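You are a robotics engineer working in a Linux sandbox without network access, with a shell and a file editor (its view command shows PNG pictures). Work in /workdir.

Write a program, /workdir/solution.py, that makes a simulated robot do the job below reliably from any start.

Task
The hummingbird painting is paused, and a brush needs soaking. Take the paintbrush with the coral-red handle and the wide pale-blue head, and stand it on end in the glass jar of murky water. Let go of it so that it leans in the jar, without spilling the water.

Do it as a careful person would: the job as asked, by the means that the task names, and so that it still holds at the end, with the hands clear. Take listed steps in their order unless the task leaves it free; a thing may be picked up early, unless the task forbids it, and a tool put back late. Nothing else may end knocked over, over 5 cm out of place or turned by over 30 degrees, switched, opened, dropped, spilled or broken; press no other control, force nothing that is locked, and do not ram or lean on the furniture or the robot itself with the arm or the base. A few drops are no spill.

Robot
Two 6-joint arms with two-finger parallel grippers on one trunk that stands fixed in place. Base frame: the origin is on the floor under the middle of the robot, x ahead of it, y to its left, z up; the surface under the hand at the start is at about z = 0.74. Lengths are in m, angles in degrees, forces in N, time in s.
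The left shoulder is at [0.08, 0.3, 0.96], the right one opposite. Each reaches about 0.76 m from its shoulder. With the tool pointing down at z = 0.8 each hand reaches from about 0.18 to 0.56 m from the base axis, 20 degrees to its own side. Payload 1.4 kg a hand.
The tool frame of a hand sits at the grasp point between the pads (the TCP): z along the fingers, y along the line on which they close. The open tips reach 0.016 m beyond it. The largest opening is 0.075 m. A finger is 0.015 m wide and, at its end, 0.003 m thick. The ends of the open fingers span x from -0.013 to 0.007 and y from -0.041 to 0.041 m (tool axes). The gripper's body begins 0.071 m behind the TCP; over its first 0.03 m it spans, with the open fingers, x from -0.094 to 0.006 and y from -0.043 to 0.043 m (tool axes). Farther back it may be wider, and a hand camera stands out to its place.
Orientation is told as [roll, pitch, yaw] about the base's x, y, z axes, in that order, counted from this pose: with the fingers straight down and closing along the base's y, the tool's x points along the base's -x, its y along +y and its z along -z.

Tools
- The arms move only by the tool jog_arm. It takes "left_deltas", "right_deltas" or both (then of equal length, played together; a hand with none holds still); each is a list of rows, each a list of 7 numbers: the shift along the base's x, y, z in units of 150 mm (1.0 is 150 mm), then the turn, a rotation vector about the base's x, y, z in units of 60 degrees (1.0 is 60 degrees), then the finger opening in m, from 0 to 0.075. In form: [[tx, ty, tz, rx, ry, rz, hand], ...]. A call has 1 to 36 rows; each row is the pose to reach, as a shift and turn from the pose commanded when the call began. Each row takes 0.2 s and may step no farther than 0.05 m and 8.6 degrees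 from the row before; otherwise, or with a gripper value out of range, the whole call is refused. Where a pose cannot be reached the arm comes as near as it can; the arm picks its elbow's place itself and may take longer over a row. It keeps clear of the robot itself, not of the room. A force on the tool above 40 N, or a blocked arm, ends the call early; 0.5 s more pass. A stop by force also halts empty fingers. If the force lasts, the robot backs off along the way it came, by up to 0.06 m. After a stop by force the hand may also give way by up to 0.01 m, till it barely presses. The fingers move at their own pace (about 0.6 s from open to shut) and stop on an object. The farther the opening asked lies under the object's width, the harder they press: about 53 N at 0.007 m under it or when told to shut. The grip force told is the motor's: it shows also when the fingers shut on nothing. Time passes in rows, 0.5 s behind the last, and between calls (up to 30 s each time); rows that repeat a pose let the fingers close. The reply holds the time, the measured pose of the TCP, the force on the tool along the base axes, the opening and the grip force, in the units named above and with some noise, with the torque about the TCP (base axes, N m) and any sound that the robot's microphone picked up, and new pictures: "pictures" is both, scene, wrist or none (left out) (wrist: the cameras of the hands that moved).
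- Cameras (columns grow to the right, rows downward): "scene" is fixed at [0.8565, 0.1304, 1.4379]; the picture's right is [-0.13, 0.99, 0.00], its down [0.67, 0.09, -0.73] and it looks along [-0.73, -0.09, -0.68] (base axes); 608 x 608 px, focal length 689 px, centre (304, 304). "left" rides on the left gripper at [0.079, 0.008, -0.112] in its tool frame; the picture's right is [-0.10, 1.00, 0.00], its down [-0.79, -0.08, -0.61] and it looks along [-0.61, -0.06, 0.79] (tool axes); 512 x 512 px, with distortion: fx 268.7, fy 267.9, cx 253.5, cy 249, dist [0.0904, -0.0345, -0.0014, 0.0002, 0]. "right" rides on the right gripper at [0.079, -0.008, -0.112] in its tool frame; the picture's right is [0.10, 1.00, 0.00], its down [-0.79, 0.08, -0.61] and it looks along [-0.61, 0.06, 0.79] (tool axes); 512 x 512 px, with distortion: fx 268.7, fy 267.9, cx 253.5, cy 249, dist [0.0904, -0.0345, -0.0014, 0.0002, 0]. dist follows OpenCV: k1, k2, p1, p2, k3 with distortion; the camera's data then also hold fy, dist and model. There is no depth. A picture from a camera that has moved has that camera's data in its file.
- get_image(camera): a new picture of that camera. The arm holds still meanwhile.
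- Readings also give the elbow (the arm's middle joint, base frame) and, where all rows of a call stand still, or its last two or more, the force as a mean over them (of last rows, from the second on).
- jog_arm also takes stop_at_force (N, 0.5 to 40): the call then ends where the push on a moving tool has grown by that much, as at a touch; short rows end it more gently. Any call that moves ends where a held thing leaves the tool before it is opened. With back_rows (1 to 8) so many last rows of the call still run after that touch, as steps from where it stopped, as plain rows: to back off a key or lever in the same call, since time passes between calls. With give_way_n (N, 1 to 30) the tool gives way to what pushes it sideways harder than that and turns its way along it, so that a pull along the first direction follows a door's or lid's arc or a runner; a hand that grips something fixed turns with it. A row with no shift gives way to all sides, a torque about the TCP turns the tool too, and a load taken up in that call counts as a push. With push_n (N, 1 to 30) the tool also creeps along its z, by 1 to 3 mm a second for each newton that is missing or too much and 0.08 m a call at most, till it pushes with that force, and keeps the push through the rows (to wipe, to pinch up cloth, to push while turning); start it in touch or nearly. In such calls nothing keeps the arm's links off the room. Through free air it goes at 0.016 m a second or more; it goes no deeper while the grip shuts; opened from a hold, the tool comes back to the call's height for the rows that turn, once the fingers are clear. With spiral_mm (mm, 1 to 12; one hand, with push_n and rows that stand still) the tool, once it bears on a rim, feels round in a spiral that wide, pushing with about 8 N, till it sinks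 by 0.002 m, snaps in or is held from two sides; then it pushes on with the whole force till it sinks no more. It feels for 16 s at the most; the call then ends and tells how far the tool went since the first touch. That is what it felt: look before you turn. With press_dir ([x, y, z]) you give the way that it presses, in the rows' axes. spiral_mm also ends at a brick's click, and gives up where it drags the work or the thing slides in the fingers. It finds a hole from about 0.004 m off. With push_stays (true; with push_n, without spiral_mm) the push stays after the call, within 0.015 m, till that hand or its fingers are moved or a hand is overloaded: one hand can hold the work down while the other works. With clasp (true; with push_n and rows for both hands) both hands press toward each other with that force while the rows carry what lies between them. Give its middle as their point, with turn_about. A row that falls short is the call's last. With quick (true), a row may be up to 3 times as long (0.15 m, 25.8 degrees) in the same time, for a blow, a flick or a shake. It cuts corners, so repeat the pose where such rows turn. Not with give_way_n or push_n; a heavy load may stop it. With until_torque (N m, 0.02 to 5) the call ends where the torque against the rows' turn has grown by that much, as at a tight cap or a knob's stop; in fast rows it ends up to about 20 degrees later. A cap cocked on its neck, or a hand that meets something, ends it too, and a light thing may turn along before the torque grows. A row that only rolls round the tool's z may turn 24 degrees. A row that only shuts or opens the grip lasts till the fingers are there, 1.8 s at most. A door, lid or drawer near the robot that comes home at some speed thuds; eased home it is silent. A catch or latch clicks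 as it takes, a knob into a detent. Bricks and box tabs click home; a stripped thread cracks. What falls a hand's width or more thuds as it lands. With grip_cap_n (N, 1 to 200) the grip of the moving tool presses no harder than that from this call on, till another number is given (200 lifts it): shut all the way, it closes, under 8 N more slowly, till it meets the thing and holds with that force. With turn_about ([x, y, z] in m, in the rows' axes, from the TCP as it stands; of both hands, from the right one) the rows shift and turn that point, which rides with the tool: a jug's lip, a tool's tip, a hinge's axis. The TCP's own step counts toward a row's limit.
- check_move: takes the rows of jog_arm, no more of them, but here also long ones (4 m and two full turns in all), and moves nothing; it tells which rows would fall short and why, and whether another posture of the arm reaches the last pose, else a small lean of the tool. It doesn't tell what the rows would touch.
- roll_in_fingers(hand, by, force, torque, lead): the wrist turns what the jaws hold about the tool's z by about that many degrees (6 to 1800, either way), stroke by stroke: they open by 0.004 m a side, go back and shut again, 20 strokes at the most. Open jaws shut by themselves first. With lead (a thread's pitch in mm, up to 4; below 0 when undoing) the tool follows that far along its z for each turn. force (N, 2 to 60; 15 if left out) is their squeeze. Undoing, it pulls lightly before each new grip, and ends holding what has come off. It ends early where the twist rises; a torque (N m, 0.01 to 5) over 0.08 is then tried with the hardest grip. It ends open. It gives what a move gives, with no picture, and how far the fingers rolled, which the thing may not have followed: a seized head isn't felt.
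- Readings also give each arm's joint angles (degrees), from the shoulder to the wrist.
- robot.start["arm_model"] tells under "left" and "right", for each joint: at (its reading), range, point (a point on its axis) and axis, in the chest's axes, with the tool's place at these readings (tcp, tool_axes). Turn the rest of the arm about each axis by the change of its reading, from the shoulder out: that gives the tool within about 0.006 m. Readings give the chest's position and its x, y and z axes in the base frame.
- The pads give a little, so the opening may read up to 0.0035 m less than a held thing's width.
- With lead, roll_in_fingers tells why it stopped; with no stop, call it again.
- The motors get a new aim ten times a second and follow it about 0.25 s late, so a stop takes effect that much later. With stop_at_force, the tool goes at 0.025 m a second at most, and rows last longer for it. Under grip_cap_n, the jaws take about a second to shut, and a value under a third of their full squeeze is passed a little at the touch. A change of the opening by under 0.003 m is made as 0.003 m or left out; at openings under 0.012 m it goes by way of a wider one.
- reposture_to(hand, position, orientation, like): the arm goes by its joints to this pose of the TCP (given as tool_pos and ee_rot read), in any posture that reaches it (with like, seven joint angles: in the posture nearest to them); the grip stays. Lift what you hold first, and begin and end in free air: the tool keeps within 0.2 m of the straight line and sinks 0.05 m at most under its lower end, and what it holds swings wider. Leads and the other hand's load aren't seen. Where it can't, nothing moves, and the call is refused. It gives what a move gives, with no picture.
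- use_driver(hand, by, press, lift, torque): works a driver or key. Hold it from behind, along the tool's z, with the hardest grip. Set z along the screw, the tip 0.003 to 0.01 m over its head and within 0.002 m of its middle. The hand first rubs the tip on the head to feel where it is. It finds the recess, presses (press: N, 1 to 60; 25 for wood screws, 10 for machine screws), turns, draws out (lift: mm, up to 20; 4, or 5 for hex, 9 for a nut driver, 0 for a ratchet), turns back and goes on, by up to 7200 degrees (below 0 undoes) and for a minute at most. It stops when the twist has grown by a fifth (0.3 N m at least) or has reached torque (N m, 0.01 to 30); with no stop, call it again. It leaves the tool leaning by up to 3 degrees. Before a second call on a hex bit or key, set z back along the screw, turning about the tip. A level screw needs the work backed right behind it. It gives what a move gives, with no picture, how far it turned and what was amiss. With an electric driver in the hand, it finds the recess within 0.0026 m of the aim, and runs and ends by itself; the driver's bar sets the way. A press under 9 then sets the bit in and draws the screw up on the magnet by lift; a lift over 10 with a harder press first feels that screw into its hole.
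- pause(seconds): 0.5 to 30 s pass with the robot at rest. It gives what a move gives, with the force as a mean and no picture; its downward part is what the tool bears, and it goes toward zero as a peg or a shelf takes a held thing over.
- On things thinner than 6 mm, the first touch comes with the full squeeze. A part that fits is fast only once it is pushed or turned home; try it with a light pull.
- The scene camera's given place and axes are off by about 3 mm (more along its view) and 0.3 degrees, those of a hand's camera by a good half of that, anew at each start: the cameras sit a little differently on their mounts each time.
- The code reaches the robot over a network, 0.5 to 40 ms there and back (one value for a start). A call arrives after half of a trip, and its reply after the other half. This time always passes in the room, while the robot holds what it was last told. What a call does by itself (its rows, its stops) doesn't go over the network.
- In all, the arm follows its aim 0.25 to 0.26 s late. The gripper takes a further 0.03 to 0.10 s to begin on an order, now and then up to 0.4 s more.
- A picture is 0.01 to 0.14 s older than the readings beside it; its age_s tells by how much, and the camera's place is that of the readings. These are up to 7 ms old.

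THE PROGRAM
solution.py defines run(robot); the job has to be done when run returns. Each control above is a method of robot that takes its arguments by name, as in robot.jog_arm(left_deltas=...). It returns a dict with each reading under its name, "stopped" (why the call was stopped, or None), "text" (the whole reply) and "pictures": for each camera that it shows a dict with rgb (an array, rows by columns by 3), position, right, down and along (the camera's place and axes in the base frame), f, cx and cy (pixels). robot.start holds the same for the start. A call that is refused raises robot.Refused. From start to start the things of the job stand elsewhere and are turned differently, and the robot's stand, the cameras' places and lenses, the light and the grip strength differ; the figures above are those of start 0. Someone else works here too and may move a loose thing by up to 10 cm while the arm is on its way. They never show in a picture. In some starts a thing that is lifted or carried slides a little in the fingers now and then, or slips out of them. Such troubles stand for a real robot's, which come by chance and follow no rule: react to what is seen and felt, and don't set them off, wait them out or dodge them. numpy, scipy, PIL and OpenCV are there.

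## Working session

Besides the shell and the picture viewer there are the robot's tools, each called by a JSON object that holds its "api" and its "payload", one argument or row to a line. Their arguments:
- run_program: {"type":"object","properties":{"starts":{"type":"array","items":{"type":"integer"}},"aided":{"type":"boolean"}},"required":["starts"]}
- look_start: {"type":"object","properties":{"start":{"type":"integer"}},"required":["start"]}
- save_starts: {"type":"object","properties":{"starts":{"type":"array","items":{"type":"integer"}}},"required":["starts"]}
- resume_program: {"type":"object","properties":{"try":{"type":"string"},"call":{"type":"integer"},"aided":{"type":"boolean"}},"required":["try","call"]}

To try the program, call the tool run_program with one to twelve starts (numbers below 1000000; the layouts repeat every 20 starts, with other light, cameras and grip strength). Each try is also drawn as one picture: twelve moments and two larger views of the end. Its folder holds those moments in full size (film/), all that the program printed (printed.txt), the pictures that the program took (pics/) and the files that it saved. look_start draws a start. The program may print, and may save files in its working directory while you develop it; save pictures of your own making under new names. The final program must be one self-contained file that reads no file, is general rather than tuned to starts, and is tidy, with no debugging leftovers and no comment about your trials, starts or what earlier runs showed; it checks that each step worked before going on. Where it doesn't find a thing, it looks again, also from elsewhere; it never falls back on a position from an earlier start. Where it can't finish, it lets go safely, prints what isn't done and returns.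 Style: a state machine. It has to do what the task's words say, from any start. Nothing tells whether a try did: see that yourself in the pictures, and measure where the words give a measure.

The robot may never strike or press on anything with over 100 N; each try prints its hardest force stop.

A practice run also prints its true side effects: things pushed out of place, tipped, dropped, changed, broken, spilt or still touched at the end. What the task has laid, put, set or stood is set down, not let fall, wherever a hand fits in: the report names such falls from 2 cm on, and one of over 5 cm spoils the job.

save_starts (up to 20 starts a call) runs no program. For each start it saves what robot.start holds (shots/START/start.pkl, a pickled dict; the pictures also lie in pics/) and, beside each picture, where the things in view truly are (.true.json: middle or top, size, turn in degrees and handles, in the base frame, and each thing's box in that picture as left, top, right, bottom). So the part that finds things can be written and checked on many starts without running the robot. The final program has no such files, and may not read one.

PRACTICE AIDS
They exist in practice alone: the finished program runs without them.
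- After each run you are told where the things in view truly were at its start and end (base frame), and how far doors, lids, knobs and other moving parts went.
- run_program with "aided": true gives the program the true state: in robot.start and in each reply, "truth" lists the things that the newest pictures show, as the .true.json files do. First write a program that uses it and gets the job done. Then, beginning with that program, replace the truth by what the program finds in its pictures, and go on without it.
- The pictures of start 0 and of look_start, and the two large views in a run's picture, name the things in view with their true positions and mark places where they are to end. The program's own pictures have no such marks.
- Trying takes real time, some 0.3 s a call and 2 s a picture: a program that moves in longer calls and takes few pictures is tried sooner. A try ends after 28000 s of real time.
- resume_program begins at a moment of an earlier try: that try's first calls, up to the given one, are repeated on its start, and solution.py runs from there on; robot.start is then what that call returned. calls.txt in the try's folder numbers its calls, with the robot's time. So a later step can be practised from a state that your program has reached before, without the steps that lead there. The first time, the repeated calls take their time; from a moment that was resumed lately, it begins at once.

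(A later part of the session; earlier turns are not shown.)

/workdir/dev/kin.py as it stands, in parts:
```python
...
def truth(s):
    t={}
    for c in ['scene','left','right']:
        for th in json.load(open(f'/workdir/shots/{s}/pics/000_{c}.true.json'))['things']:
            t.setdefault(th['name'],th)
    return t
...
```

```bash
cd /workdir
cat > dev/x_base.py <<'E'
import numpy as np, cv2, pickle
from scipy.spatial.transform import Rotation as Rot
UP=np.array([0,0,1.])
def ik(side,p,R):
    B=np.array([0.06,0.3*side,0.96])
    W=p-R@np.array([0.044,0,0.1663])
    a1=np.arctan2(W[1]-B[1],W[0]-B[0]); e=np.array([np.cos(a1),np.sin(a1),0]); n=np.cross(UP,e)
    z=R[:,2]; a6=np.arcsin(np.clip(z@n,-1,1)); phi=np.arctan2(z@e,z[2])%(2*np.pi)
    d=np.sin(phi)*e+np.cos(phi)*UP
    y0=n*np.cos(a6)-d*np.sin(a6); x0=np.cross(y0,z)
    a7=np.arctan2(-R[:,1]@x0,R[:,1]@y0)
    P=W-0.074*d-B-0.02*e; r,h=P@e,P[2]; L=np.hypot(r,h); l1,l2=0.264,0.2523
    c=min(1,(L*L-l1*l1-l2*l2)/(2*l1*l2))
    b=np.arccos(c); a2=np.arctan2(r,h)-np.arctan2(l2*np.sin(b),l1+l2*np.cos(b)); a4=b+np.radians(13.77)
    q=np.degrees([a1,a2,a4,phi-a2-a4,a6,a7])
    m=min(118-q[1],q[1]+88,175-q[2],(l1+l2-L)*1000/2,88-abs(q[3]),88-abs(q[4]),118-abs(q[5]))
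    return q,m
def fk(side,q):
    a1,a2,a4,a5,a6,a7=np.radians(q); e=np.array([np.cos(a1),np.sin(a1),0]); n=np.cross(UP,e)
    D=lambda a:np.sin(a)*e+np.cos(a)*UP
    d=D(a2+a4+a5); W=np.array([0.06,0.3*side,0.96])+0.02*e+0.264*D(a2)+0.2523*D(a2+a4-np.radians(13.77))+0.074*d
    z=d*np.cos(a6)+n*np.sin(a6); y0=n*np.cos(a6)-d*np.sin(a6); x0=np.cross(y0,z)
    y=y0*np.cos(a7)-x0*np.sin(a7); R=np.array([np.cross(y,z),y,z]).T
    return W+R@np.array([0.044,0,0.1663]),R
def frame(u,zhint,s,alpha):
    w=zhint-(zhint@u)*u; w/=np.linalg.norm(w); a=np.radians(alpha)
    z=np.sin(a)*u+np.cos(a)*w; x=s*(np.cos(a)*u-np.sin(a)*w)
    return np.array([x,np.cross(z,x),z]).T
class X:
    def __init__(s,robot): s.robot=robot; s.r=robot.start; s.op={'left':0.075,'right':0.075}; s.log=[]; s.truth={}; s.note(s.r,'start')
    def note(s,r,tag):
        for t in r.get('truth') or []: s.truth[t['name']]=t
        s.log.append((tag,r))
    def pose(s,h): return np.array(s.r[h+'_tool_pos']),Rot.from_euler('xyz',s.r[h+'_ee_rot'],degrees=True).as_matrix()@np.diag([-1,1,-1.])
    def jog(s,h,rows,tag='',**kw):
        s.r=s.robot.jog_arm(**{h+'_deltas':[list(map(float,x)) for x in rows]},**kw); s.note(s.r,tag); r=s.r
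        print(tag,'t',r['time_s'],r[h+'_tool_pos'],r[h+'_ee_rot'],'F',r[h+'_ft_force'],'w',r[h+'_gripper_width'],r[h+'_gripper_force'],r['stopped'])
    def go(s,h,p,R,tag='',op=None,joint=True,step=0.03,**kw):
        if op is not None: s.op[h]=op
        sd=1 if h=='left' else -1; p0,R0=s.pose(h); q0,_=ik(sd,p0,R0); q1,m=ik(sd,p,R)
        dr=Rot.from_matrix(R@R0.T).as_rotvec()
        n=int(min(35,max(2,np.linalg.norm(p-p0)/step*1.3,abs(q1-q0).sum()/7 if joint else np.degrees(np.linalg.norm(dr))/5)))
        rows=[]
        for t in np.arange(1,n+1)/n:
            if joint: a,A=fk(sd,q0+(q1-q0)*t); v=Rot.from_matrix(A@R0.T).as_rotvec()
            else: a=p0+(p-p0)*t; v=dr*t
            rows.append([*((a-p0)/0.15),*(v/np.radians(60)),s.op[h]])
        s.jog(h,rows,tag,**kw); a,A=s.pose(h)
        print('    margin %.0f err mm'%m,((a-p)*1000).round(1),'deg',np.degrees(Rot.from_matrix(A@R.T).as_rotvec()).round(1))
    def grip(s,h,op,tag='',**kw):
        s.op[h]=op; s.jog(h,[[0]*6+[op]],tag,**kw)
    def pic(s,c,tag):
        r=s.robot.get_image(camera=c); s.note(r,tag); return r
    def save(s): pickle.dump(s.log,open('log.pkl','wb'))
E
cat > dev/x1.py <<'E'
def run(robot):
    x=X(robot)
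    try: go(x)
    finally: x.save()
def go(x):
    print(x.r.get('truth'))
    b=x.truth['wide paintbrush']; j=np.array(x.truth['water jar']['centre']); h='right'
    u=np.array([np.cos(np.radians(b['yaw'])),np.sin(np.radians(b['yaw'])),0]); g=np.array(b['centre'])-0.033*u; g[2]=0.74
    R=frame(u,-UP,1,20); g=g-R[:,2]*0.016
    x.go(h,g+0.12*UP+0.04*u,R,'look',pictures='both')
    x.grip(h,0.0,'shut',pictures='both')
    x.go(h,g+0.04*UP,R,'near',op=0.035,joint=False,pictures='both')
    x.go(h,g+0.015*UP,R,'nearer',joint=False,pictures='wrist')
    for i in range(9):
        x.jog(h,[[0,0,-0.003/0.15,0,0,0,0.035]]*3,'down%d'%i)
        if x.r[h+'_ft_force'][2]>14: break
    x.pic(h,'touch'); x.pic('scene','touch')
    x.grip(h,0.0,'shut',pictures='both'); print(x.r['text'])
    x.go(h,g+0.05*UP,R,'lift',joint=False,pictures='both'); print(x.r.get('truth'))
    x.go(h,g+0.22*UP,R,'lift2',joint=False,pictures='both')
    f=j-np.array([0.06,-0.3,0]); f[2]=0; f/=np.linalg.norm(f); be=np.radians(20); v=-UP*np.cos(be)-f*np.sin(be)
    R=frame(v,f,1,20); tip=j*[1,1,0]+[0,0,0.75]-0.018*f
    x.go(h,tip-0.25*v-R[:,2]*0.013,R,'hover',pictures='both'); x.pic('left','hover'); print(x.r.get('truth'))
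    x.go(h,tip-0.19*v-R[:,2]*0.013,R,'in1',joint=False,pictures='both'); print(x.r.get('truth'))
    x.go(h,tip-0.132*v-R[:,2]*0.013,R,'in2',joint=False,pictures='both'); x.pic('left','in2'); print(x.r.get('truth'))
    x.grip(h,0.04,'open',pictures='both'); print(x.r['text'])
    p,_=x.pose(h)
    x.go(h,p-0.07*R[:,2]+0.03*UP,R,'back',joint=False,pictures='both'); print(x.r.get('truth'))
E
cat dev/x_base.py dev/x1.py > solution.py
```

```text
(no output)
```

{"api": "run_program", "payload": {
  "starts": [0],
  "aided": true
}}

```text
start 0: the program ran to its end; ended at 33 s after 23 calls; force stops 0; side effects: none; picture: runs/002_start0/film.png
truly, at the start (base frame, m): wide paintbrush middle [0.299, -0.116, 0.744], turned 97.0 degrees; water jar middle [0.475, -0.09, 0.787], turned -178.0 degrees; bottle cap middle [0.515, -0.263, 0.857], turned -95.0 degrees; bottle cap middle [0.508, -0.33, 0.857], turned -100.0 degrees; bottle of green paint middle [0.515, -0.263, 0.801], turned -95.0 degrees; bottle of orange paint middle [0.508, -0.33, 0.801], turned -100.0 degrees; pot lid middle [0.522, 0.325, 0.787], turned -90.0 degrees; pot lid middle [0.525, 0.23, 0.787], turned -90.0 degrees; pot of white paint middle [0.522, 0.325, 0.765], turned -90.0 degrees; pot of red paint middle [0.525, 0.23, 0.765], turned -90.0 degrees; bottle of blue paint middle [0.562, -0.385, 0.801], turned -70.0 degrees; pot lid middle [0.615, 0.22, 0.787], turned -90.0 degrees; pot of purple paint middle [0.615, 0.22, 0.765], turned -90.0 degrees; sponge middle [0.64, 0.38, 0.756]
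truly, at the end (base frame, m): wide paintbrush middle [0.267, -0.162, 0.744], turned 97.0 degrees; water jar middle [0.475, -0.09, 0.787], turned -178.0 degrees; bottle of green paint middle [0.515, -0.263, 0.801], turned -95.0 degrees; bare clay hummingbird middle [0.623, -0.02, 0.764], turned -160.0 degrees; pot lid middle [0.522, 0.325, 0.787], turned -90.0 degrees; plastic cup middle [0.715, -0.161, 0.772], turned -37.0 degrees; pot lid middle [0.525, 0.23, 0.787], turned -90.0 degrees; pot of white paint middle [0.522, 0.325, 0.765], turned -90.0 degrees; round paintbrush middle [0.733, -0.122, 0.756], turned 65.0 degrees; pot of red paint middle [0.525, 0.23, 0.765], turned -90.0 degrees; round paintbrush middle [0.738, -0.123, 0.752], turned 57.0 degrees; wooden paintbrush middle [0.742, -0.128, 0.757], turned 57.0 degrees; long paintbrush middle [0.745, -0.109, 0.757], turned 62.0 degrees; flat paintbrush middle [0.744, -0.127, 0.749], turned 52.0 degrees; small flat paintbrush middle [0.75, -0.142, 0.751], turned 50.0 degrees; chunky paintbrush middle [0.749, -0.132, 0.75], turned 50.0 degrees
t 33.1 [0.4452, -0.1039, 0.9608] [-0.2, -50.9, 27.0] F [2.4, 1.8, 0.6] w 0.04 0.0 None
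    margin 56 err mm [3.7 1.7 1.1] deg [ 0.3 -0.9  0. ]
[{'name': 'wide paintbrush', 'centre': [0.267, -0.162, 0.744], 'size': [0.183, 0.016, 0.007], 'yaw': 97.0, 'tilt': 0, 'foot_top_z': [0.739, 0.748]}, {'name': 'water jar', 'centre': [0.475, -0.09, 0.787], 'size': [0.076, 0.076, 0.095], 'yaw': -178.0, 'tilt': 0, 'foot_top_z': [0.74, 0.835]}, {'name': 'bottle of green paint', 'centre': [0.515, -0.263, 0.801], 'size': [0.046, 0.046, 0.123], 'yaw': -95.0, 'tilt': 0, 'foot_top_z': [0.74, 0.863]}, {'name': 'bare clay hummingbird', 'centre': [0.623, -0.02, 0.764], 'size': [0.097, 0.093, 0.048], 'yaw': -160.0, 'tilt': 0, 'foot_top_z': [0.74, 0.788]}, {'name': 'pot lid', 'centre': [0.522, 0.325, 0.787], 'size': [0.06, 0.06, 0.012], 'yaw': -90.0, 'tilt': 0, 'foot_top_z': [0.781, 0.793]}, {'name': 'plastic cup', 'centre': [0.715, -0.161, 0.772], 'size': [0.08, 0.08, 0.099], 'yaw': -37.0, 'tilt': 82, 'foot_top_z': [0.71, 0.835]}, {'name': 'pot lid', 'centre': [0.525, 0.23, 0.787], 'size': [0.06, 0.06, 0.012], 'yaw': -90.0, 'tilt': 0, 'foot_top_z': [0.781, 0.793]}, {'name': 'pot of white paint', 'centre': [0.522, 0.325, 0.765], 'size': [0.06, 0.06, 0.05], 'yaw': -90.0, 'tilt': 0, 'foot_top_z': [0.74, 0.79]}, {'name': 'round paintbrush', 'centre': [0.733, -0.122, 0.756], 'size': [0.171, 0.007, 0.007], 'yaw': 65.0, 'tilt': 46, 'foot_top_z': [0.737, 0.776]}, {'name': 'pot of red paint', 'centre': [0.525, 0.23, 0.765], 'size': [0.06, 0.06, 0.05], 'yaw': -90.0, 'tilt': 0, 'foot_top_z': [0.74, 0.79]}, {'name': 'round paintbrush', 'centre': [0.738, -0.123, 0.752], 'size': [0.177, 0.006, 0.006], 'yaw': 57.0, 'tilt': 64, 'foot_top_z': [0.738, 0.766]}, {'name': 'wooden paintbrush', 'centre': [0.742, -0.128, 0.757], 'size': [0.177, 0.009, 0.009], 'yaw': 57.0, 'tilt': 18, 'foot_top_z': [0.742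, 0.772]}, {'name': 'long paintbrush', 'centre': [0.745, -0.109, 0.757], 'size': [0.195, 0.007, 0.007], 'yaw': 62.0, 'tilt': 10, 'foot_top_z': [0.737, 0.778]}, {'name': 'flat paintbrush', 'centre': [0.744, -0.127, 0.749], 'size': [0.175, 0.009, 0.007], 'yaw': 52.0, 'tilt': 6, 'foot_top_z': [0.738, 0.761]}, {'name': 'small flat paintbrush', 'centre': [0.75, -0.142, 0.751], 'size': [0.161, 0.005, 0.005], 'yaw': 50.0, 'tilt': 23, 'foot_top_z': [0.746, 0.755]}, {'name': 'chunky paintbrush', 'centre': [0.749, -0.132, 0.75], 'size': [0.175, 0.009, 0.009], 'yaw': 50.0, 'tilt': 5, 'foot_top_z': [0.738, 0.762]}]
```

```bash
cd /workdir; ls runs/002_start0 runs/002_start0/pics | head -90 | tr '\n' ' '; echo; grep -v "^\[{" runs/002_start0/printed.txt | cut -c1-200 | grep -v "^left\|^chest"
```

```text
runs/002_start0: calls.txt film film.png log.pkl pics printed.txt solution.py  runs/002_start0/pics: 000_left.json 000_left.png 000_right.json 000_right.png 000_scene.json 000_scene.png 001_right.json 001_right.png 001_scene.json 001_scene.png 002_right.json 002_right.png 002_scene.json 002_scene.png 003_right.json 003_right.png 003_scene.json 003_scene.png 004_right.json 004_right.png 013_right.json 013_right.png 014_scene.json 014_scene.png 015_right.json 015_right.png 015_scene.json 015_scene.png 016_right.json 016_right.png 016_scene.json 016_scene.png 017_right.json 017_right.png 017_scene.json 017_scene.png 018_right.json 018_right.png 018_scene.json 018_scene.png 019_left.json 019_left.png 020_right.json 020_right.png 020_scene.json 020_scene.png 021_right.json 021_right.png 021_scene.json 021_scene.png 022_left.json 022_left.png 023_right.json 023_right.png 023_scene.json 023_scene.png 024_right.json 024_right.png 024_scene.json 024_scene.png 
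look t 6.6 [0.2994, -0.1158, 0.877] [0.4, 19.6, -82.7] F [-0.4, -0.5, 1.6] w 0.075 0.1 None
    margin 15 err mm [ 0.6 -1.3  2. ] deg [-0.4 -0.4  0.2]
shut t 7.9 [0.2992, -0.1157, 0.8772] [0.4, 19.8, -82.7] F [-0.4, -0.8, 1.3] w 0.0 40.8 None
near t 9.1 [0.3054, -0.1523, 0.7955] [0.4, 19.7, -82.8] F [0.4, 1.5, 1.9] w 0.035 0.0 None
    margin 24 err mm [1.7 1.9 0.5] deg [-0.3 -0.4  0.1]
nearer t 10.0 [0.3052, -0.1542, 0.7697] [-0.2, 20.1, -83.2] F [0.5, 0.3, 2.4] w 0.035 0.0 None
    margin 24 err mm [ 1.5 -0.  -0.3] deg [ 0.1  0.2 -0.1]
down0 t 11.2 [0.304, -0.1545, 0.7667] [-0.4, 20.1, -83.3] F [0.6, 1.2, 1.1] w 0.035 0.0 None
down1 t 12.3 [0.304, -0.1546, 0.7637] [-0.4, 20.1, -83.3] F [-0.7, 0.6, 2.2] w 0.035 0.1 None
down2 t 13.4 [0.3045, -0.1545, 0.7626] [-0.3, 20.2, -83.2] F [-1.4, 0.5, 3.7] w 0.0349 0.1 None
down3 t 14.5 [0.3042, -0.1541, 0.7623] [-0.3, 20.6, -83.2] F [-0.6, -0.9, 6.8] w 0.0349 0.0 None
down4 t 15.6 [0.3038, -0.1536, 0.7621] [-0.5, 21.5, -83.5] F [-2.6, -3.0, 10.2] w 0.0348 0.2 None
down5 t 16.8 [0.3038, -0.1536, 0.7618] [-0.6, 21.8, -83.7] F [-2.4, -3.8, 12.9] w 0.0347 0.0 None
down6 t 17.9 [0.3039, -0.1537, 0.7616] [-0.7, 22.2, -83.9] F [-3.7, -5.5, 15.6] w 0.0347 0.0 None
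shut t 18.9 [0.3193, -0.1522, 0.7612] [3.0, 22.3, -82.8] F [-0.2, -3.9, 10.9] w 0.0 41.1 None
time_s: 18.9
right_tool_pos: [0.3193, -0.1522, 0.7612]
right_ee_rot: [3.0, 22.3, -82.8]
right_ft_force: [-0.2, -3.9, 10.9]
right_mean force: [-1.51, -4.19, 12.15]
right_moment: [-0.17, 0.07, -0.01]
right_gripper_width: 0.0
right_gripper_force: 41.1
right_joint angles: [9.4, 27.6, 0.0, 137.8, 10.5, 67.9, 93.6]
right_elbow: [0.1999, -0.2768, 1.1942]
right joints allow a turn about the tool's z of: [20.0, -230.0]
lift t 19.8 [0.2825, -0.1573, 0.7878] [-4.5, 18.5, -83.8] F [1.4, -0.7, -3.6] w 0.0 40.5 None
    margin 24 err mm [-21.2  -3.1 -17.2] deg [-2.   4.   0.7]
lift2 t 22.0 [0.3053, -0.1554, 0.9722] [0.1, 19.3, -82.9] F [-1.5, 1.0, -2.9] w 0.0 40.5 None
    margin 21 err mm [ 1.6 -1.2 -2.8] deg [-0.7 -0.2  0.1]
hover t 28.9 [0.5249, -0.0656, 0.9991] [0.9, -49.3, 26.6] F [-8.8, -3.8, -3.5] w 0.0 40.6 None
    margin 52 err mm [-1.4 -1.6  5.8] deg [0.2 0.9 0.4]
in1 t 29.9 [0.5118, -0.0709, 0.9312] [0.2, -49.3, 26.8] F [6.3, 2.3, 0.0] w 0.0 41.4 None
    margin 71 err mm [ 3.8  2.4 -5.7] deg [-0.2  0.7  0.1]
in2 t 30.8 [0.4906, -0.082, 0.8866] [0.1, -50.4, 26.7] F [6.2, 4.4, -1.0] w 0.0 41.1 None
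    margin 59 err mm [0.3 0.2 4.2] deg [ 0.2 -0.3 -0.1]
open t 32.0 [0.4893, -0.0814, 0.8847] [0.0, -50.6, 26.8] F [3.0, 1.4, -0.3] w 0.04 0.0 None
time_s: 32.0
right_tool_pos: [0.4893, -0.0814, 0.8847]
right_ee_rot: [0.0, -50.6, 26.8]
right_ft_force: [3.0, 1.4, -0.3]
right_mean force: [4.14, 1.49, -0.04]
right_moment: [0.0, 0.06, -0.03]
right_gripper_width: 0.04
right_gripper_force: 0.0
right_joint angles: [27.0, 20.3, 0.0, 116.2, -7.1, 90.1, 0.1]
right_elbow: [0.159, -0.249, 1.2081]
right joints allow a turn about the tool's z of: [120.0, -120.0]
back t 33.1 [0.4452, -0.1039, 0.9608] [-0.2, -50.9, 27.0] F [2.4, 1.8, 0.6] w 0.04 0.0 None
    margin 56 err mm [3.7 1.7 1.1] deg [ 0.3 -0.9  0. ]
```

View /workdir/runs/002_start0/film.png

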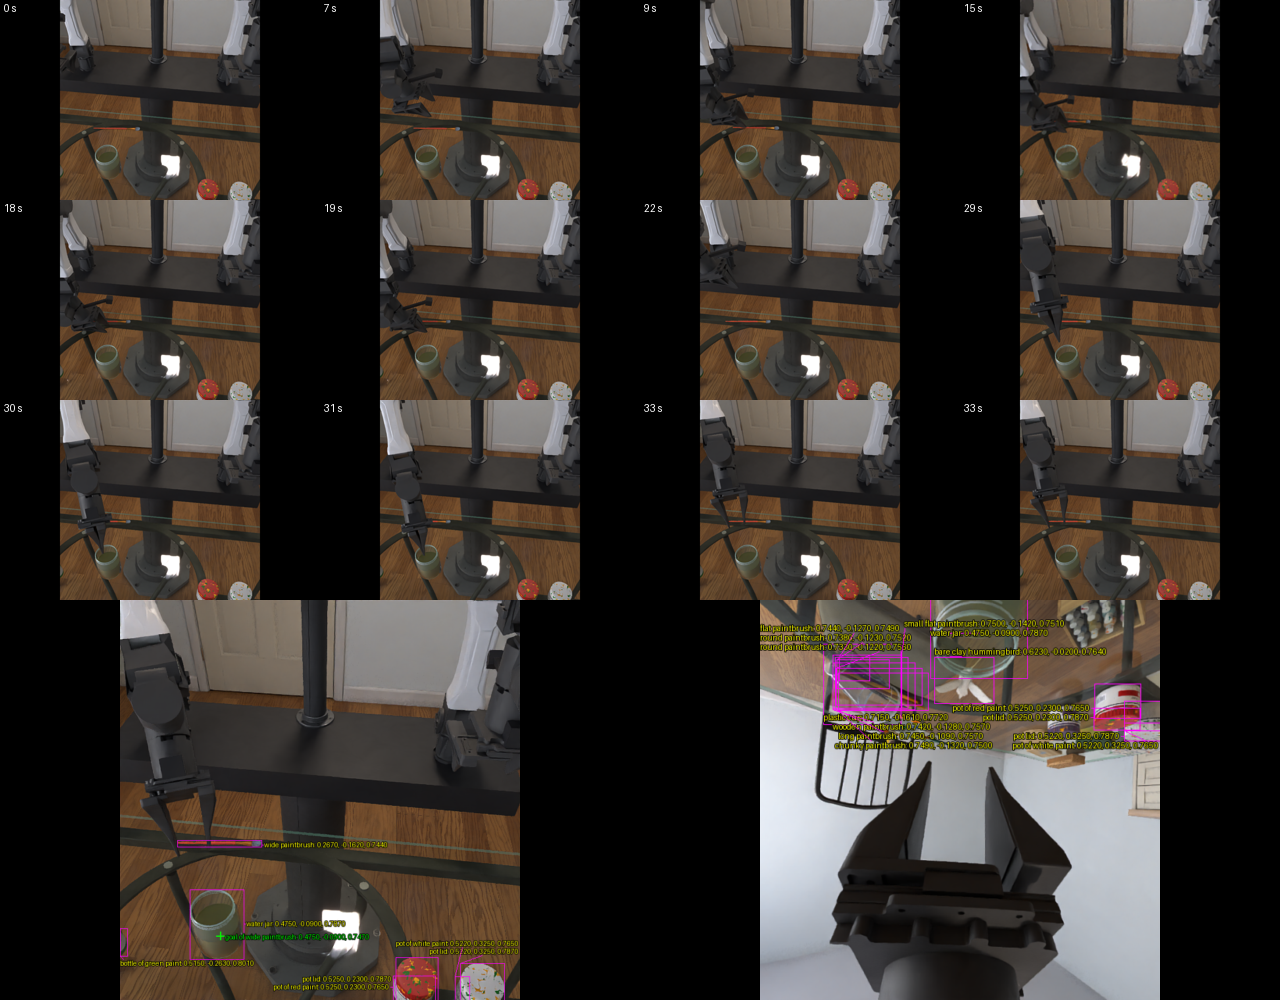

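```bash
cd /workdir; cat > dev/mont.py <<'E'
import sys
from PIL import Image, ImageDraw
def mont(files,out,cols=4,size=400,crop=None):
    rows=(len(files)+cols-1)//cols; ims=[Image.open(f).convert('RGB') for f in files]
    if crop: ims=[i.crop(crop) for i in ims]
    h=int(size*ims[0].height/ims[0].width)
    M=Image.new('RGB',(cols*size,rows*h))
    for i,(f,im) in enumerate(zip(files,ims)):
        im=im.resize((size,h),Image.LANCZOS); ImageDraw.Draw(im).text((3,3),'/'.join(f.split('/')[-3::2]),fill=(255,255,0)); M.paste(im,(i%cols*size,i//cols*h))
    M.save(out)
if __name__=='__main__':
    a=sys.argv[1:]; crop=None
    if ',' in a[2]: crop=tuple(map(int,a.pop(2).split(',')))
    mont(a[2:],'/tmp/a.png',int(a[0]),int(a[1]),crop)
E
P=runs/002_start0/pics; python3 dev/mont.py 3 512 $P/001_right.png $P/002_right.png $P/003_right.png $P/013_right.png $P/018_right.png $P/021_right.png
python3 - <<'E'
import pickle
for tag,r in pickle.load(open('/workdir/runs/002_start0/log.pkl','rb')):
    print(tag,r.get('time_s'),[t['centre'] for t in r.get('truth') or [] if t['name']=='wide paintbrush'], [k for k in r if k.startswith('right')][:3] if tag=='touch' else '',end='; ')
E
```

```text
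start 0.0 [[0.299, -0.116, 0.744]] ; look 6.6 [[0.299, -0.116, 0.744]] ; shut 7.9 [[0.299, -0.116, 0.744]] ; near 9.1 [[0.288, -0.132, 0.744]] ; nearer 10.0 [[0.267, -0.162, 0.744]] ; down0 11.2 [[0.267, -0.162, 0.744]] ; down1 12.3 [[0.267, -0.162, 0.744]] ; down2 13.4 [[0.267, -0.162, 0.744]] ; down3 14.5 [[0.267, -0.162, 0.744]] ; down4 15.6 [[0.267, -0.162, 0.744]] ; down5 16.8 [[0.267, -0.162, 0.744]] ; down6 17.9 [[0.267, -0.162, 0.744]] ; touch None [[0.267, -0.162, 0.744]] []; touch None [[0.267, -0.162, 0.744]] []; shut 18.9 [[0.267, -0.162, 0.744]] ; lift 19.8 [[0.267, -0.162, 0.744]] ; lift2 22.0 [[0.267, -0.162, 0.744]] ; hover 28.9 [[0.267, -0.162, 0.744]] ; hover None [[0.267, -0.162, 0.744]] ; in1 29.9 [[0.267, -0.162, 0.744]] ; in2 30.8 [[0.267, -0.162, 0.744]] ; in2 None [[0.267, -0.162, 0.744]] ; open 32.0 [[0.267, -0.162, 0.744]] ; back 33.1 [[0.267, -0.162, 0.744]] ; 
```

View /tmp/a.png

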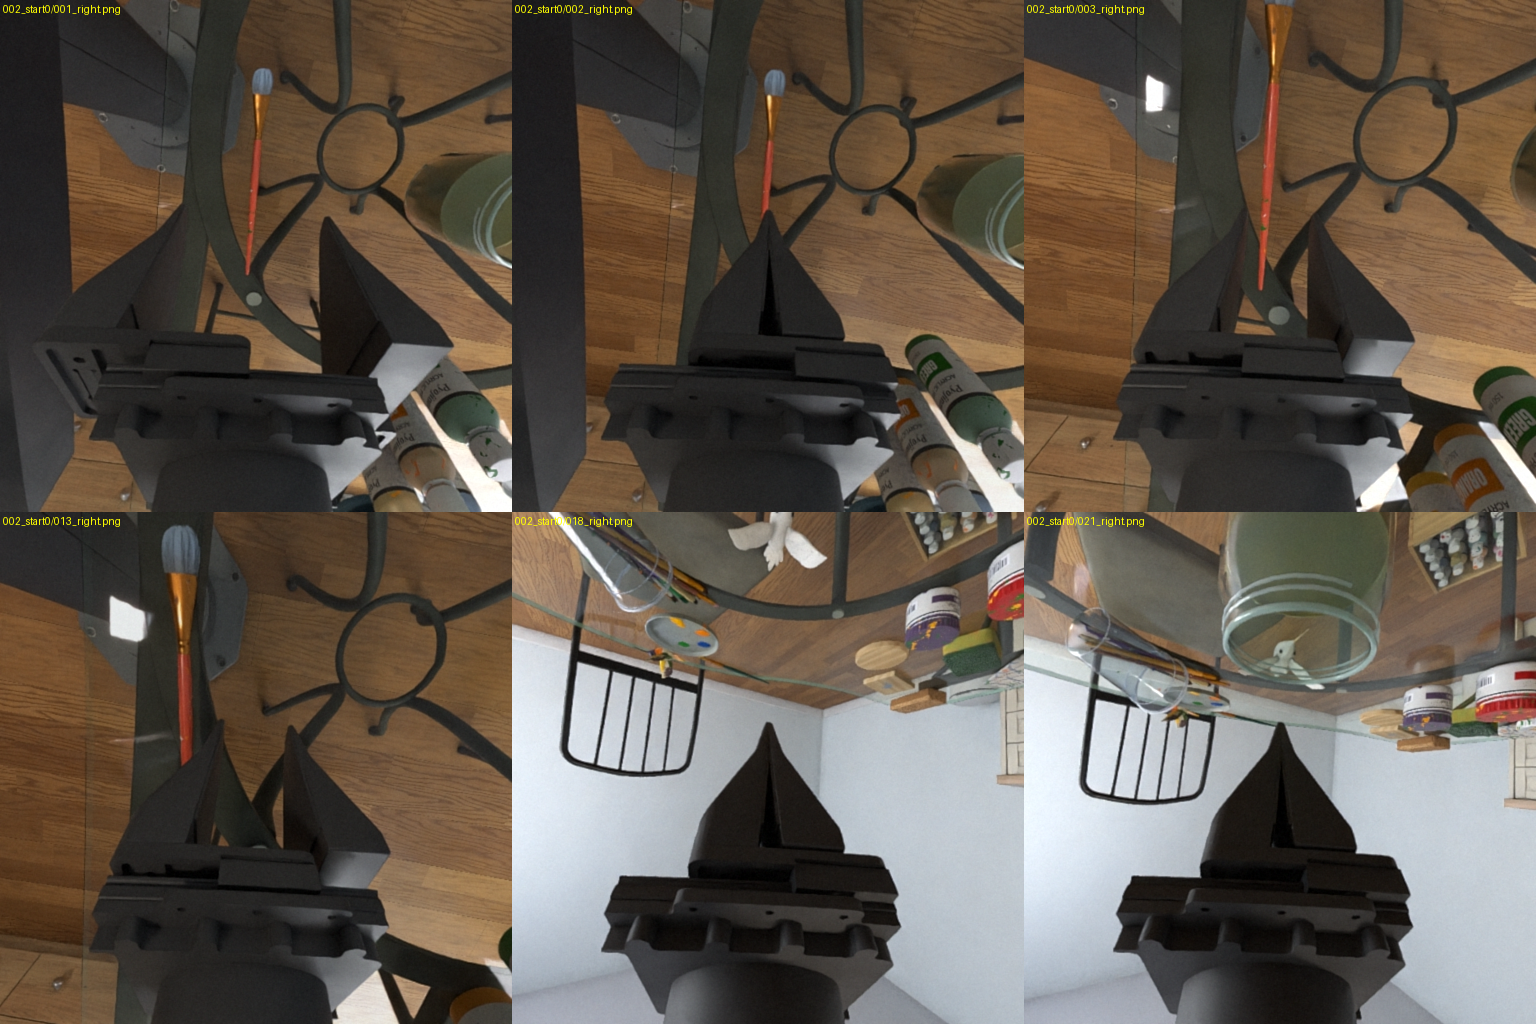

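```bash
cd /workdir
cat > dev/x2.py <<'E'
class Y(X):
    def __init__(s,robot):
        super().__init__(robot); s.cmd={h:s.pose(h) for h in('left','right')}
    def go(s,h,p,R,tag='',op=None,joint=True,step=0.035,**kw):
        if op is not None: s.op[h]=op
        sd=1 if h=='left' else -1; p0,R0=s.cmd[h]; q0,_=ik(sd,p0,R0); q1,m=ik(sd,p,R)
        dr=Rot.from_matrix(R@R0.T).as_rotvec()
        n=int(min(35,max(1,np.linalg.norm(p-p0)/step*1.3+1,abs(q1-q0).sum()/7 if joint else np.degrees(np.linalg.norm(dr))/5)))
        rows=[]
        for t in np.arange(1,n+1)/n:
            if joint: a,A=fk(sd,q0+(q1-q0)*t); v=Rot.from_matrix(A@R0.T).as_rotvec()
            else: a=p0+(p-p0)*t; v=dr*t
            rows.append([*((a-p0)/0.15),*(v/np.radians(60)),s.op[h]])
        s.jog(h,rows,tag,**kw); s.cmd[h]=(p,R); a,A=s.pose(h)
        print('    margin %.0f err mm'%m,((a-p)*1000).round(1),'deg',np.degrees(Rot.from_matrix(A@R.T).as_rotvec()).round(1))
def aim(az,tilt):
    f=np.array([np.cos(az),np.sin(az),0]); t=np.radians(tilt); z=f*np.sin(t)-UP*np.cos(t); y=np.cross(UP,f)
    return np.array([np.cross(y,z),y,z]).T
def run(robot):
    x=Y(robot)
    try: go(x)
    finally: x.save(); print('\n'*40)
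def brush(x):
    b=x.truth['wide paintbrush']
    u=np.array([np.cos(np.radians(b['yaw'])),np.sin(np.radians(b['yaw'])),0]); g=np.array(b['centre'])-0.033*u; g[2]=0.74
    return g,u
def show(x): b=x.truth['wide paintbrush']; print('   brush',b['centre'],b['yaw'],b['tilt'],b['foot_top_z'],x.truth['water jar']['centre'])
def go(x):
    for h,sd in(('left',1),('right',-1)):
        x.go(h,np.array([0.33,0.3*sd,1.08]),aim(np.radians(0),15),'survey',op=0.0,pictures='wrist')
        x.go(h,np.array([0.32,0.13*sd,1.08]),aim(np.radians(-25*sd),15),'survey',pictures='wrist')
        x.go(h,np.array([0.28,0.36*sd,1.05]),aim(np.radians(10*sd),10),'park')
    x.pic('scene','survey')
    g,u=brush(x); j=np.array(x.truth['water jar']['centre']); best=[]
    for h,sd in(('left',1),('right',-1)):
        f=j-np.array([0.06,0.3*sd,0]); f[2]=0; f/=np.linalg.norm(f); be=np.radians(18); v=-UP*np.cos(be)-f*np.sin(be)
        for al in(0,10,20):
            R=frame(u,-UP,1,al); R2=frame(v,f,1,al); tip=j*[1,1,0]+[0,0,0.75]-0.015*f
            best.append((min(15,ik(sd,g+0.016*UP,R)[1],ik(sd,g+0.12*UP,R)[1],ik(sd,tip-0.24*v,R2)[1])+al/100,h,sd,al,R,R2,tip,v))
    m,h,sd,al,R,R2,tip,v=max(best,key=lambda b:b[0]); print(m,h,al); o='left' if h=='right' else 'right'
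    x.go(h,g+0.2*UP,R,'above',op=0.04)
    x.go(h,g+0.12*UP+0.03*u,R,'look',op=0.04,joint=False,pictures='wrist')
    for k in range(3):
        g,u=brush(x); g=g-R[:,2]*0.016
        x.go(h,g+(0.04,0.03,0.016)[k]*UP,R,'near',op=0.03,joint=False,pictures='wrist')
    p=x.cmd[h][0]; last=x.pose(h)[0][2]; slow=0
    for i in range(14):
        p=p-0.002*UP; x.go(h,p,R,'down',joint=False); z=x.pose(h)[0][2]
        slow=slow+1 if last-z<0.0008 else 0; last=z
        if slow>=2: break
    x.go(h,p+0.003*UP,R,'ease',joint=False,pictures='wrist')
    x.grip(h,0.0,'shut',pictures='wrist'); show(x)
    x.go(h,g+0.05*UP,R,'lift',joint=False,pictures='both'); show(x)
    x.go(h,g+0.2*UP,R,'lift2',joint=False,pictures='wrist'); show(x)
    R=R2; off=R[:,2]*0.013
    x.go(h,tip-0.24*v-off,R,'hover',pictures='wrist'); show(x)
    d=j-np.array([0.06,-0.3*sd,0]); az=np.arctan2(d[1],d[0]); f=np.array([np.cos(az),np.sin(az),0])
    x.go(o,j*[1,1,0]-0.18*f+0.99*UP,aim(az,50),'observe',op=0.075,pictures='both'); show(x)
    for k in(0.18,0.13):
        x.go(h,tip-k*v-off,R,'in',joint=False,pictures='both'); x.pic(o,'in'); show(x)
    x.grip(h,0.04,'open',pictures='wrist'); show(x)
    p,_=x.cmd[h]
    x.go(h,p-0.07*R[:,2]+0.03*UP,R,'back',joint=False,pictures='both'); x.pic(o,'end'); show(x)
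E
cat dev/x_base.py dev/x2.py > solution.py
```

```text
(no output)
```

{"api": "run_program", "payload": {
  "starts": [0,3],
  "aided": true
}}

```text
start 0: the program ran to its end; ended at 51 s after 32 calls; force stops 0; side effects: none; picture: runs/003_start0/film.png
truly, at the start (base frame, m): wide paintbrush middle [0.299, -0.116, 0.744], turned 97.0 degrees; water jar middle [0.475, -0.09, 0.787], turned -178.0 degrees; bottle cap middle [0.515, -0.263, 0.857], turned -95.0 degrees; bottle cap middle [0.508, -0.33, 0.857], turned -100.0 degrees; bottle of green paint middle [0.515, -0.263, 0.801], turned -95.0 degrees; bottle of orange paint middle [0.508, -0.33, 0.801], turned -100.0 degrees; pot lid middle [0.522, 0.325, 0.787], turned -90.0 degrees; pot lid middle [0.525, 0.23, 0.787], turned -90.0 degrees; pot of white paint middle [0.522, 0.325, 0.765], turned -90.0 degrees; pot of red paint middle [0.525, 0.23, 0.765], turned -90.0 degrees; bottle of blue paint middle [0.562, -0.385, 0.801], turned -70.0 degrees; pot lid middle [0.615, 0.22, 0.787], turned -90.0 degrees; pot of purple paint middle [0.615, 0.22, 0.765], turned -90.0 degrees; sponge middle [0.64, 0.38, 0.756]
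truly, at the end (base frame, m): wide paintbrush middle [0.491, -0.083, 0.821], turned -152.0 degrees; water jar middle [0.475, -0.09, 0.787], turned -178.0 degrees; bottle cap middle [0.515, -0.263, 0.857], turned -95.0 degrees; bottle of green paint middle [0.515, -0.263, 0.801], turned -95.0 degrees; bottle cap middle [0.508, -0.33, 0.857], turned -100.0 degrees; bottle of orange paint middle [0.508, -0.33, 0.801], turned -100.0 degrees; bare clay hummingbird middle [0.623, -0.02, 0.764], turned -160.0 degrees; bottle cap middle [0.505, -0.395, 0.857], turned -80.0 degrees; bottle cap middle [0.562, -0.385, 0.857], turned -70.0 degrees; plastic cup middle [0.715, -0.161, 0.772], turned -37.0 degrees; bottle of yellow paint middle [0.505, -0.395, 0.801], turned -80.0 degrees; bottle of blue paint middle [0.562, -0.385, 0.801], turned -70.0 degrees; round paintbrush middle [0.733, -0.122, 0.756], turned 65.0 degrees; pot lid middle [0.525, 0.23, 0.787], turned -90.0 degrees; round paintbrush middle [0.738, -0.123, 0.752], turned 57.0 degrees; wooden paintbrush middle [0.742, -0.128, 0.757], turned 57.0 degrees
 0.0299 0.0 None
    margin 8 err mm [0.2 0.8 3.5] deg [ 0.4 -0.  -0. ]
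down t 29.0 [0.2635, -0.0972, 0.7642] [0.1, 20.4, -83.0] F [-0.8, -2.8, 7.2] w 0.0299 0.2 None
    margin 8 err mm [0.2 0.9 5.2] deg [ 0.4 -0.  -0. ]
down t 29.8 [0.2635, -0.0973, 0.764] [0.1, 20.4, -83.0] F [-2.2, -2.9, 9.8] w 0.0298 0.1 None
    margin 8 err mm [0.2 0.8 7. ] deg [ 0.4 -0.  -0. ]
ease t 30.5 [0.2635, -0.0972, 0.7644] [0.1, 20.4, -83.0] F [-1.2, -2.9, 5.3] w 0.0299 0.0 None
    margin 8 err mm [0.2 0.9 4.4] deg [ 0.4 -0.  -0. ]
shut t 31.4 [0.2645, -0.0971, 0.7644] [0.4, 20.4, -82.9] F [-1.4, -1.7, 4.1] w 0.0034 53.2 None
   brush [0.264, -0.059, 0.743] 96.0 3 [0.738, 0.749] [0.475, -0.09, 0.787]
lift t 32.3 [0.2608, -0.0969, 0.8031] [-0.4, 20.1, -83.0] F [0.3, -0.6, -2.9] w 0.0034 52.8 None
    margin 8 err mm [-2.5  1.2 -1.9] deg [0.1 0.4 0.1]
   brush [0.259, -0.059, 0.781] 96.0 3 [0.776, 0.787] [0.475, -0.09, 0.787]
lift2 t 34.1 [0.2616, -0.0989, 0.9527] [-0.6, 20.1, -83.1] F [-0.1, 0.1, -2.2] w 0.0034 52.9 None
    margin 8 err mm [-1.7 -0.8 -2.3] deg [0.  0.6 0.1]
   brush [0.258, -0.059, 0.93] 96.0 4 [0.925, 0.936] [0.475, -0.09, 0.787]
hover t 41.0 [0.5149, -0.069, 0.9852] [0.9, -51.2, 26.2] F [-4.3, -2.9, -0.8] w 0.0034 53.1 None
    margin 62 err mm [-3.7 -1.1 -1.1] deg [0.1 1.  0.1]
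   brush [0.51, -0.076, 0.925] -156.0 64 [0.841, 1.009] [0.475, -0.09, 0.787]
observe t 45.9 [0.345, 0.0343, 0.994] [-0.3, -50.2, -43.2] F [0.5, 0.7, 1.6] w 0.075 0.0 None
    margin 54 err mm [1.2 1.  4. ] deg [-0.3 -0.  -0.2]
   brush [0.51, -0.076, 0.925] -155.0 64 [0.841, 1.009] [0.475, -0.09, 0.787]
in t 47.1 [0.5025, -0.075, 0.9311] [0.6, -51.8, 26.4] F [3.9, 0.8, 1.4] w 0.0034 53.0 None
    margin 66 err mm [0.4 1.3 1.9] deg [0.2 0.3 0. ]
   brush [0.498, -0.083, 0.871] -155.0 65 [0.787, 0.955] [0.475, -0.09, 0.787]
in t 48.0 [0.4885, -0.0814, 0.8879] [0.5, -52.4, 26.4] F [1.1, -0.1, 3.3] w 0.0034 52.7 None
    margin 57 err mm [0.2 1.9 6.3] deg [ 0.5 -0.2 -0. ]
   brush [0.485, -0.089, 0.828] -155.0 66 [0.743, 0.913] [0.475, -0.09, 0.787]
open t 49.2 [0.4885, -0.0818, 0.8878] [0.6, -52.4, 26.3] F [0.8, 0.6, 2.1] w 0.0404 0.1 None
   brush [0.491, -0.083, 0.821] -152.0 57 [0.742, 0.899] [0.475, -0.09, 0.787]
back t 50.6 [0.4422, -0.106, 0.9551] [0.6, -52.1, 26.3] F [2.8, 2.7, -0.7] w 0.0404 0.0 None
    margin 52 err mm [3.1 2.2 0.4] deg [ 0.4  0.1 -0.1]
   brush [0.491, -0.083, 0.821] -152.0 57 [0.742, 0.899] [0.475, -0.09, 0.787]

start 3: the program ran to its end; ended at 51 s after 27 calls; force stops 0; side effects: none; picture: runs/003_start3/film.png
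truly, at the start (base frame, m): wide paintbrush middle [0.293, 0.0, 0.744], turned 28.0 degrees; water jar middle [0.501, 0.138, 0.787], turned 102.0 degrees; bottle cap middle [0.515, -0.213, 0.857], turned -95.0 degrees; pot lid middle [0.525, 0.28, 0.787], turned -90.0 degrees; bottle cap middle [0.508, -0.28, 0.857], turned -100.0 degrees; pot of red paint middle [0.525, 0.28, 0.765], turned -90.0 degrees; bottle of green paint middle [0.515, -0.213, 0.801], turned -95.0 degrees; pot lid middle [0.522, 0.375, 0.787], turned -90.0 degrees; bottle of orange paint middle [0.508, -0.28, 0.801], turned -100.0 degrees; bottle cap middle [0.505, -0.345, 0.857], turned -80.0 degrees; pot of white paint middle [0.522, 0.375, 0.765], turned -90.0 degrees; pot lid middle [0.615, 0.27, 0.787], turned -90.0 degrees; bottle cap middle [0.562, -0.335, 0.857], turned -70.0 degrees; pot of purple paint middle [0.615, 0.27, 0.765], turned -90.0 degrees; bottle of yellow paint middle [0.505, -0.345, 0.801], turned -80.0 degrees
truly, at the end (base frame, m): wide paintbrush middle [0.293, 0.0, 0.744], turned 28.0 degrees; water jar middle [0.501, 0.138, 0.787], turned 102.0 degrees; pot lid middle [0.525, 0.28, 0.787], turned -90.0 degrees; pot lid middle [0.615, 0.27, 0.787], turned -90.0 degrees; pot of red paint middle [0.525, 0.28, 0.765], turned -90.0 degrees; pot of purple paint middle [0.615, 0.27, 0.765], turned -90.0 degrees; pot lid middle [0.522, 0.375, 0.787], turned -90.0 degrees; bare clay hummingbird middle [0.623, 0.03, 0.764], turned -160.0 degrees; pot of white paint middle [0.522, 0.375, 0.765], turned -90.0 degrees; sponge middle [0.64, 0.43, 0.756]; round wooden plaque middle [0.74, 0.33, 0.746], turned 0.0 degrees; round paintbrush middle [0.733, -0.072,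 0.756], turned 65.0 degrees; long paintbrush middle [0.745, -0.059, 0.757], turned 62.0 degrees; plastic cup middle [0.715, -0.111, 0.772], turned -37.0 degrees; round paintbrush middle [0.738, -0.073, 0.752], turned 57.0 degrees; wooden paintbrush middle [0.742, -0.078, 0.757], turned 57.0 degrees
truly, parts that move: turntable plate turns from 0 (shut) to 360 (open) degrees: -0 at the start, -0 to -0 on the way, -0 at the end
.7, -151.8] F [0.8, -0.4, 1.9] w 0.03 0.0 None
    margin 40 err mm [21.2  8.3 62.5] deg [-0.3  0.2  0.1]
down t 29.3 [0.2801, -0.0097, 0.8333] [0.2, 19.8, -151.8] F [0.7, 0.1, 2.0] w 0.03 0.2 None
    margin 40 err mm [21.1  8.4 64.3] deg [-0.3  0.1  0.1]
down t 30.1 [0.2801, -0.0097, 0.8332] [0.2, 19.8, -151.8] F [0.6, 0.6, 1.1] w 0.03 0.0 None
    margin 40 err mm [21.1  8.4 66.2] deg [-0.3  0.1  0.1]
ease t 30.8 [0.28, -0.0094, 0.8334] [0.2, 19.8, -151.9] F [0.4, 0.3, 0.2] w 0.03 0.0 None
    margin 40 err mm [21.   8.7 63.4] deg [-0.3  0.1  0. ]
shut t 31.9 [0.2799, -0.0091, 0.8332] [0.1, 19.8, -151.9] F [0.9, -0.6, 0.2] w 0.0 40.5 None
   brush [0.293, 0.0, 0.744] 28.0 0 [0.739, 0.748] [0.501, 0.138, 0.787]
lift t 32.9 [0.2784, -0.0051, 0.862] [-1.0, 19.9, -152.3] F [0.9, 0.9, -2.2] w 0.0 40.6 None
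    margin 40 err mm [19.4 13.  57. ] deg [0.8 0.5 0. ]
   brush [0.293, 0.0, 0.744] 28.0 0 [0.739, 0.748] [0.501, 0.138, 0.787]
lift2 t 34.6 [0.2807, -0.0057, 1.0117] [-0.9, 19.9, -152.4] F [-0.6, 6.6, -4.3] w 0.0 40.5 None
    margin 14 err mm [21.7 12.4 56.7] deg [ 0.7  0.5 -0.1]
   brush [0.293, 0.0, 0.744] 28.0 0 [0.739, 0.748] [0.501, 0.138, 0.787]
hover t 41.6 [0.5684, 0.1314, 1.0441] [0.4, -51.2, -20.8] F [3.4, -2.0, 1.1] w 0.0 40.5 None
    margin 60 err mm [21.5 10.3 57.8] deg [ 0.5  0.7 -0.3]
   brush [0.293, 0.0, 0.744] 28.0 0 [0.739, 0.748] [0.501, 0.138, 0.787]
observe t 46.5 [0.3732, 0.0112, 0.9967] [0.1, -50.4, 44.8] F [0.2, 0.0, 2.6] w 0.0748 0.1 None
    margin 65 err mm [-0.1  0.   6.7] deg [ 0.3 -0.2  0.1]
   brush [0.293, 0.0, 0.744] 28.0 0 [0.739, 0.748] [0.501, 0.138, 0.787]
in t 47.7 [0.5514, 0.137, 0.9886] [0.4, -51.3, -20.8] F [4.5, -2.7, 1.9] w 0.0 41.1 None
    margin 67 err mm [21.9  9.5 59.4] deg [ 0.5  0.6 -0.3]
   brush [0.293, 0.0, 0.744] 28.0 0 [0.739, 0.748] [0.501, 0.138, 0.787]
in t 48.7 [0.5377, 0.1421, 0.9408] [0.3, -51.3, -20.6] F [5.9, -3.2, 1.3] w 0.0 40.9 None
    margin 58 err mm [22.7  9.2 59.2] deg [ 0.4  0.6 -0.2]
   brush [0.293, 0.0, 0.744] 28.0 0 [0.739, 0.748] [0.501, 0.138, 0.787]
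open t 49.7 [0.5376, 0.1422, 0.9405] [0.3, -51.3, -20.6] F [2.6, -1.6, -0.6] w 0.04 0.0 None
   brush [0.293, 0.0, 0.744] 28.0 0 [0.739, 0.748] [0.501, 0.138, 0.787]
back t 51.0 [0.4849, 0.1617, 1.0157] [0.1, -51.7, -20.4] F [2.2, -2.3, -0.8] w 0.04 0.1 None
    margin 53 err mm [21.7  9.8 61. ] deg [ 0.2  0.3 -0.2]
   brush [0.293, 0.0, 0.744] 28.0 0 [0.739, 0.748] [0.501, 0.138, 0.787]
```

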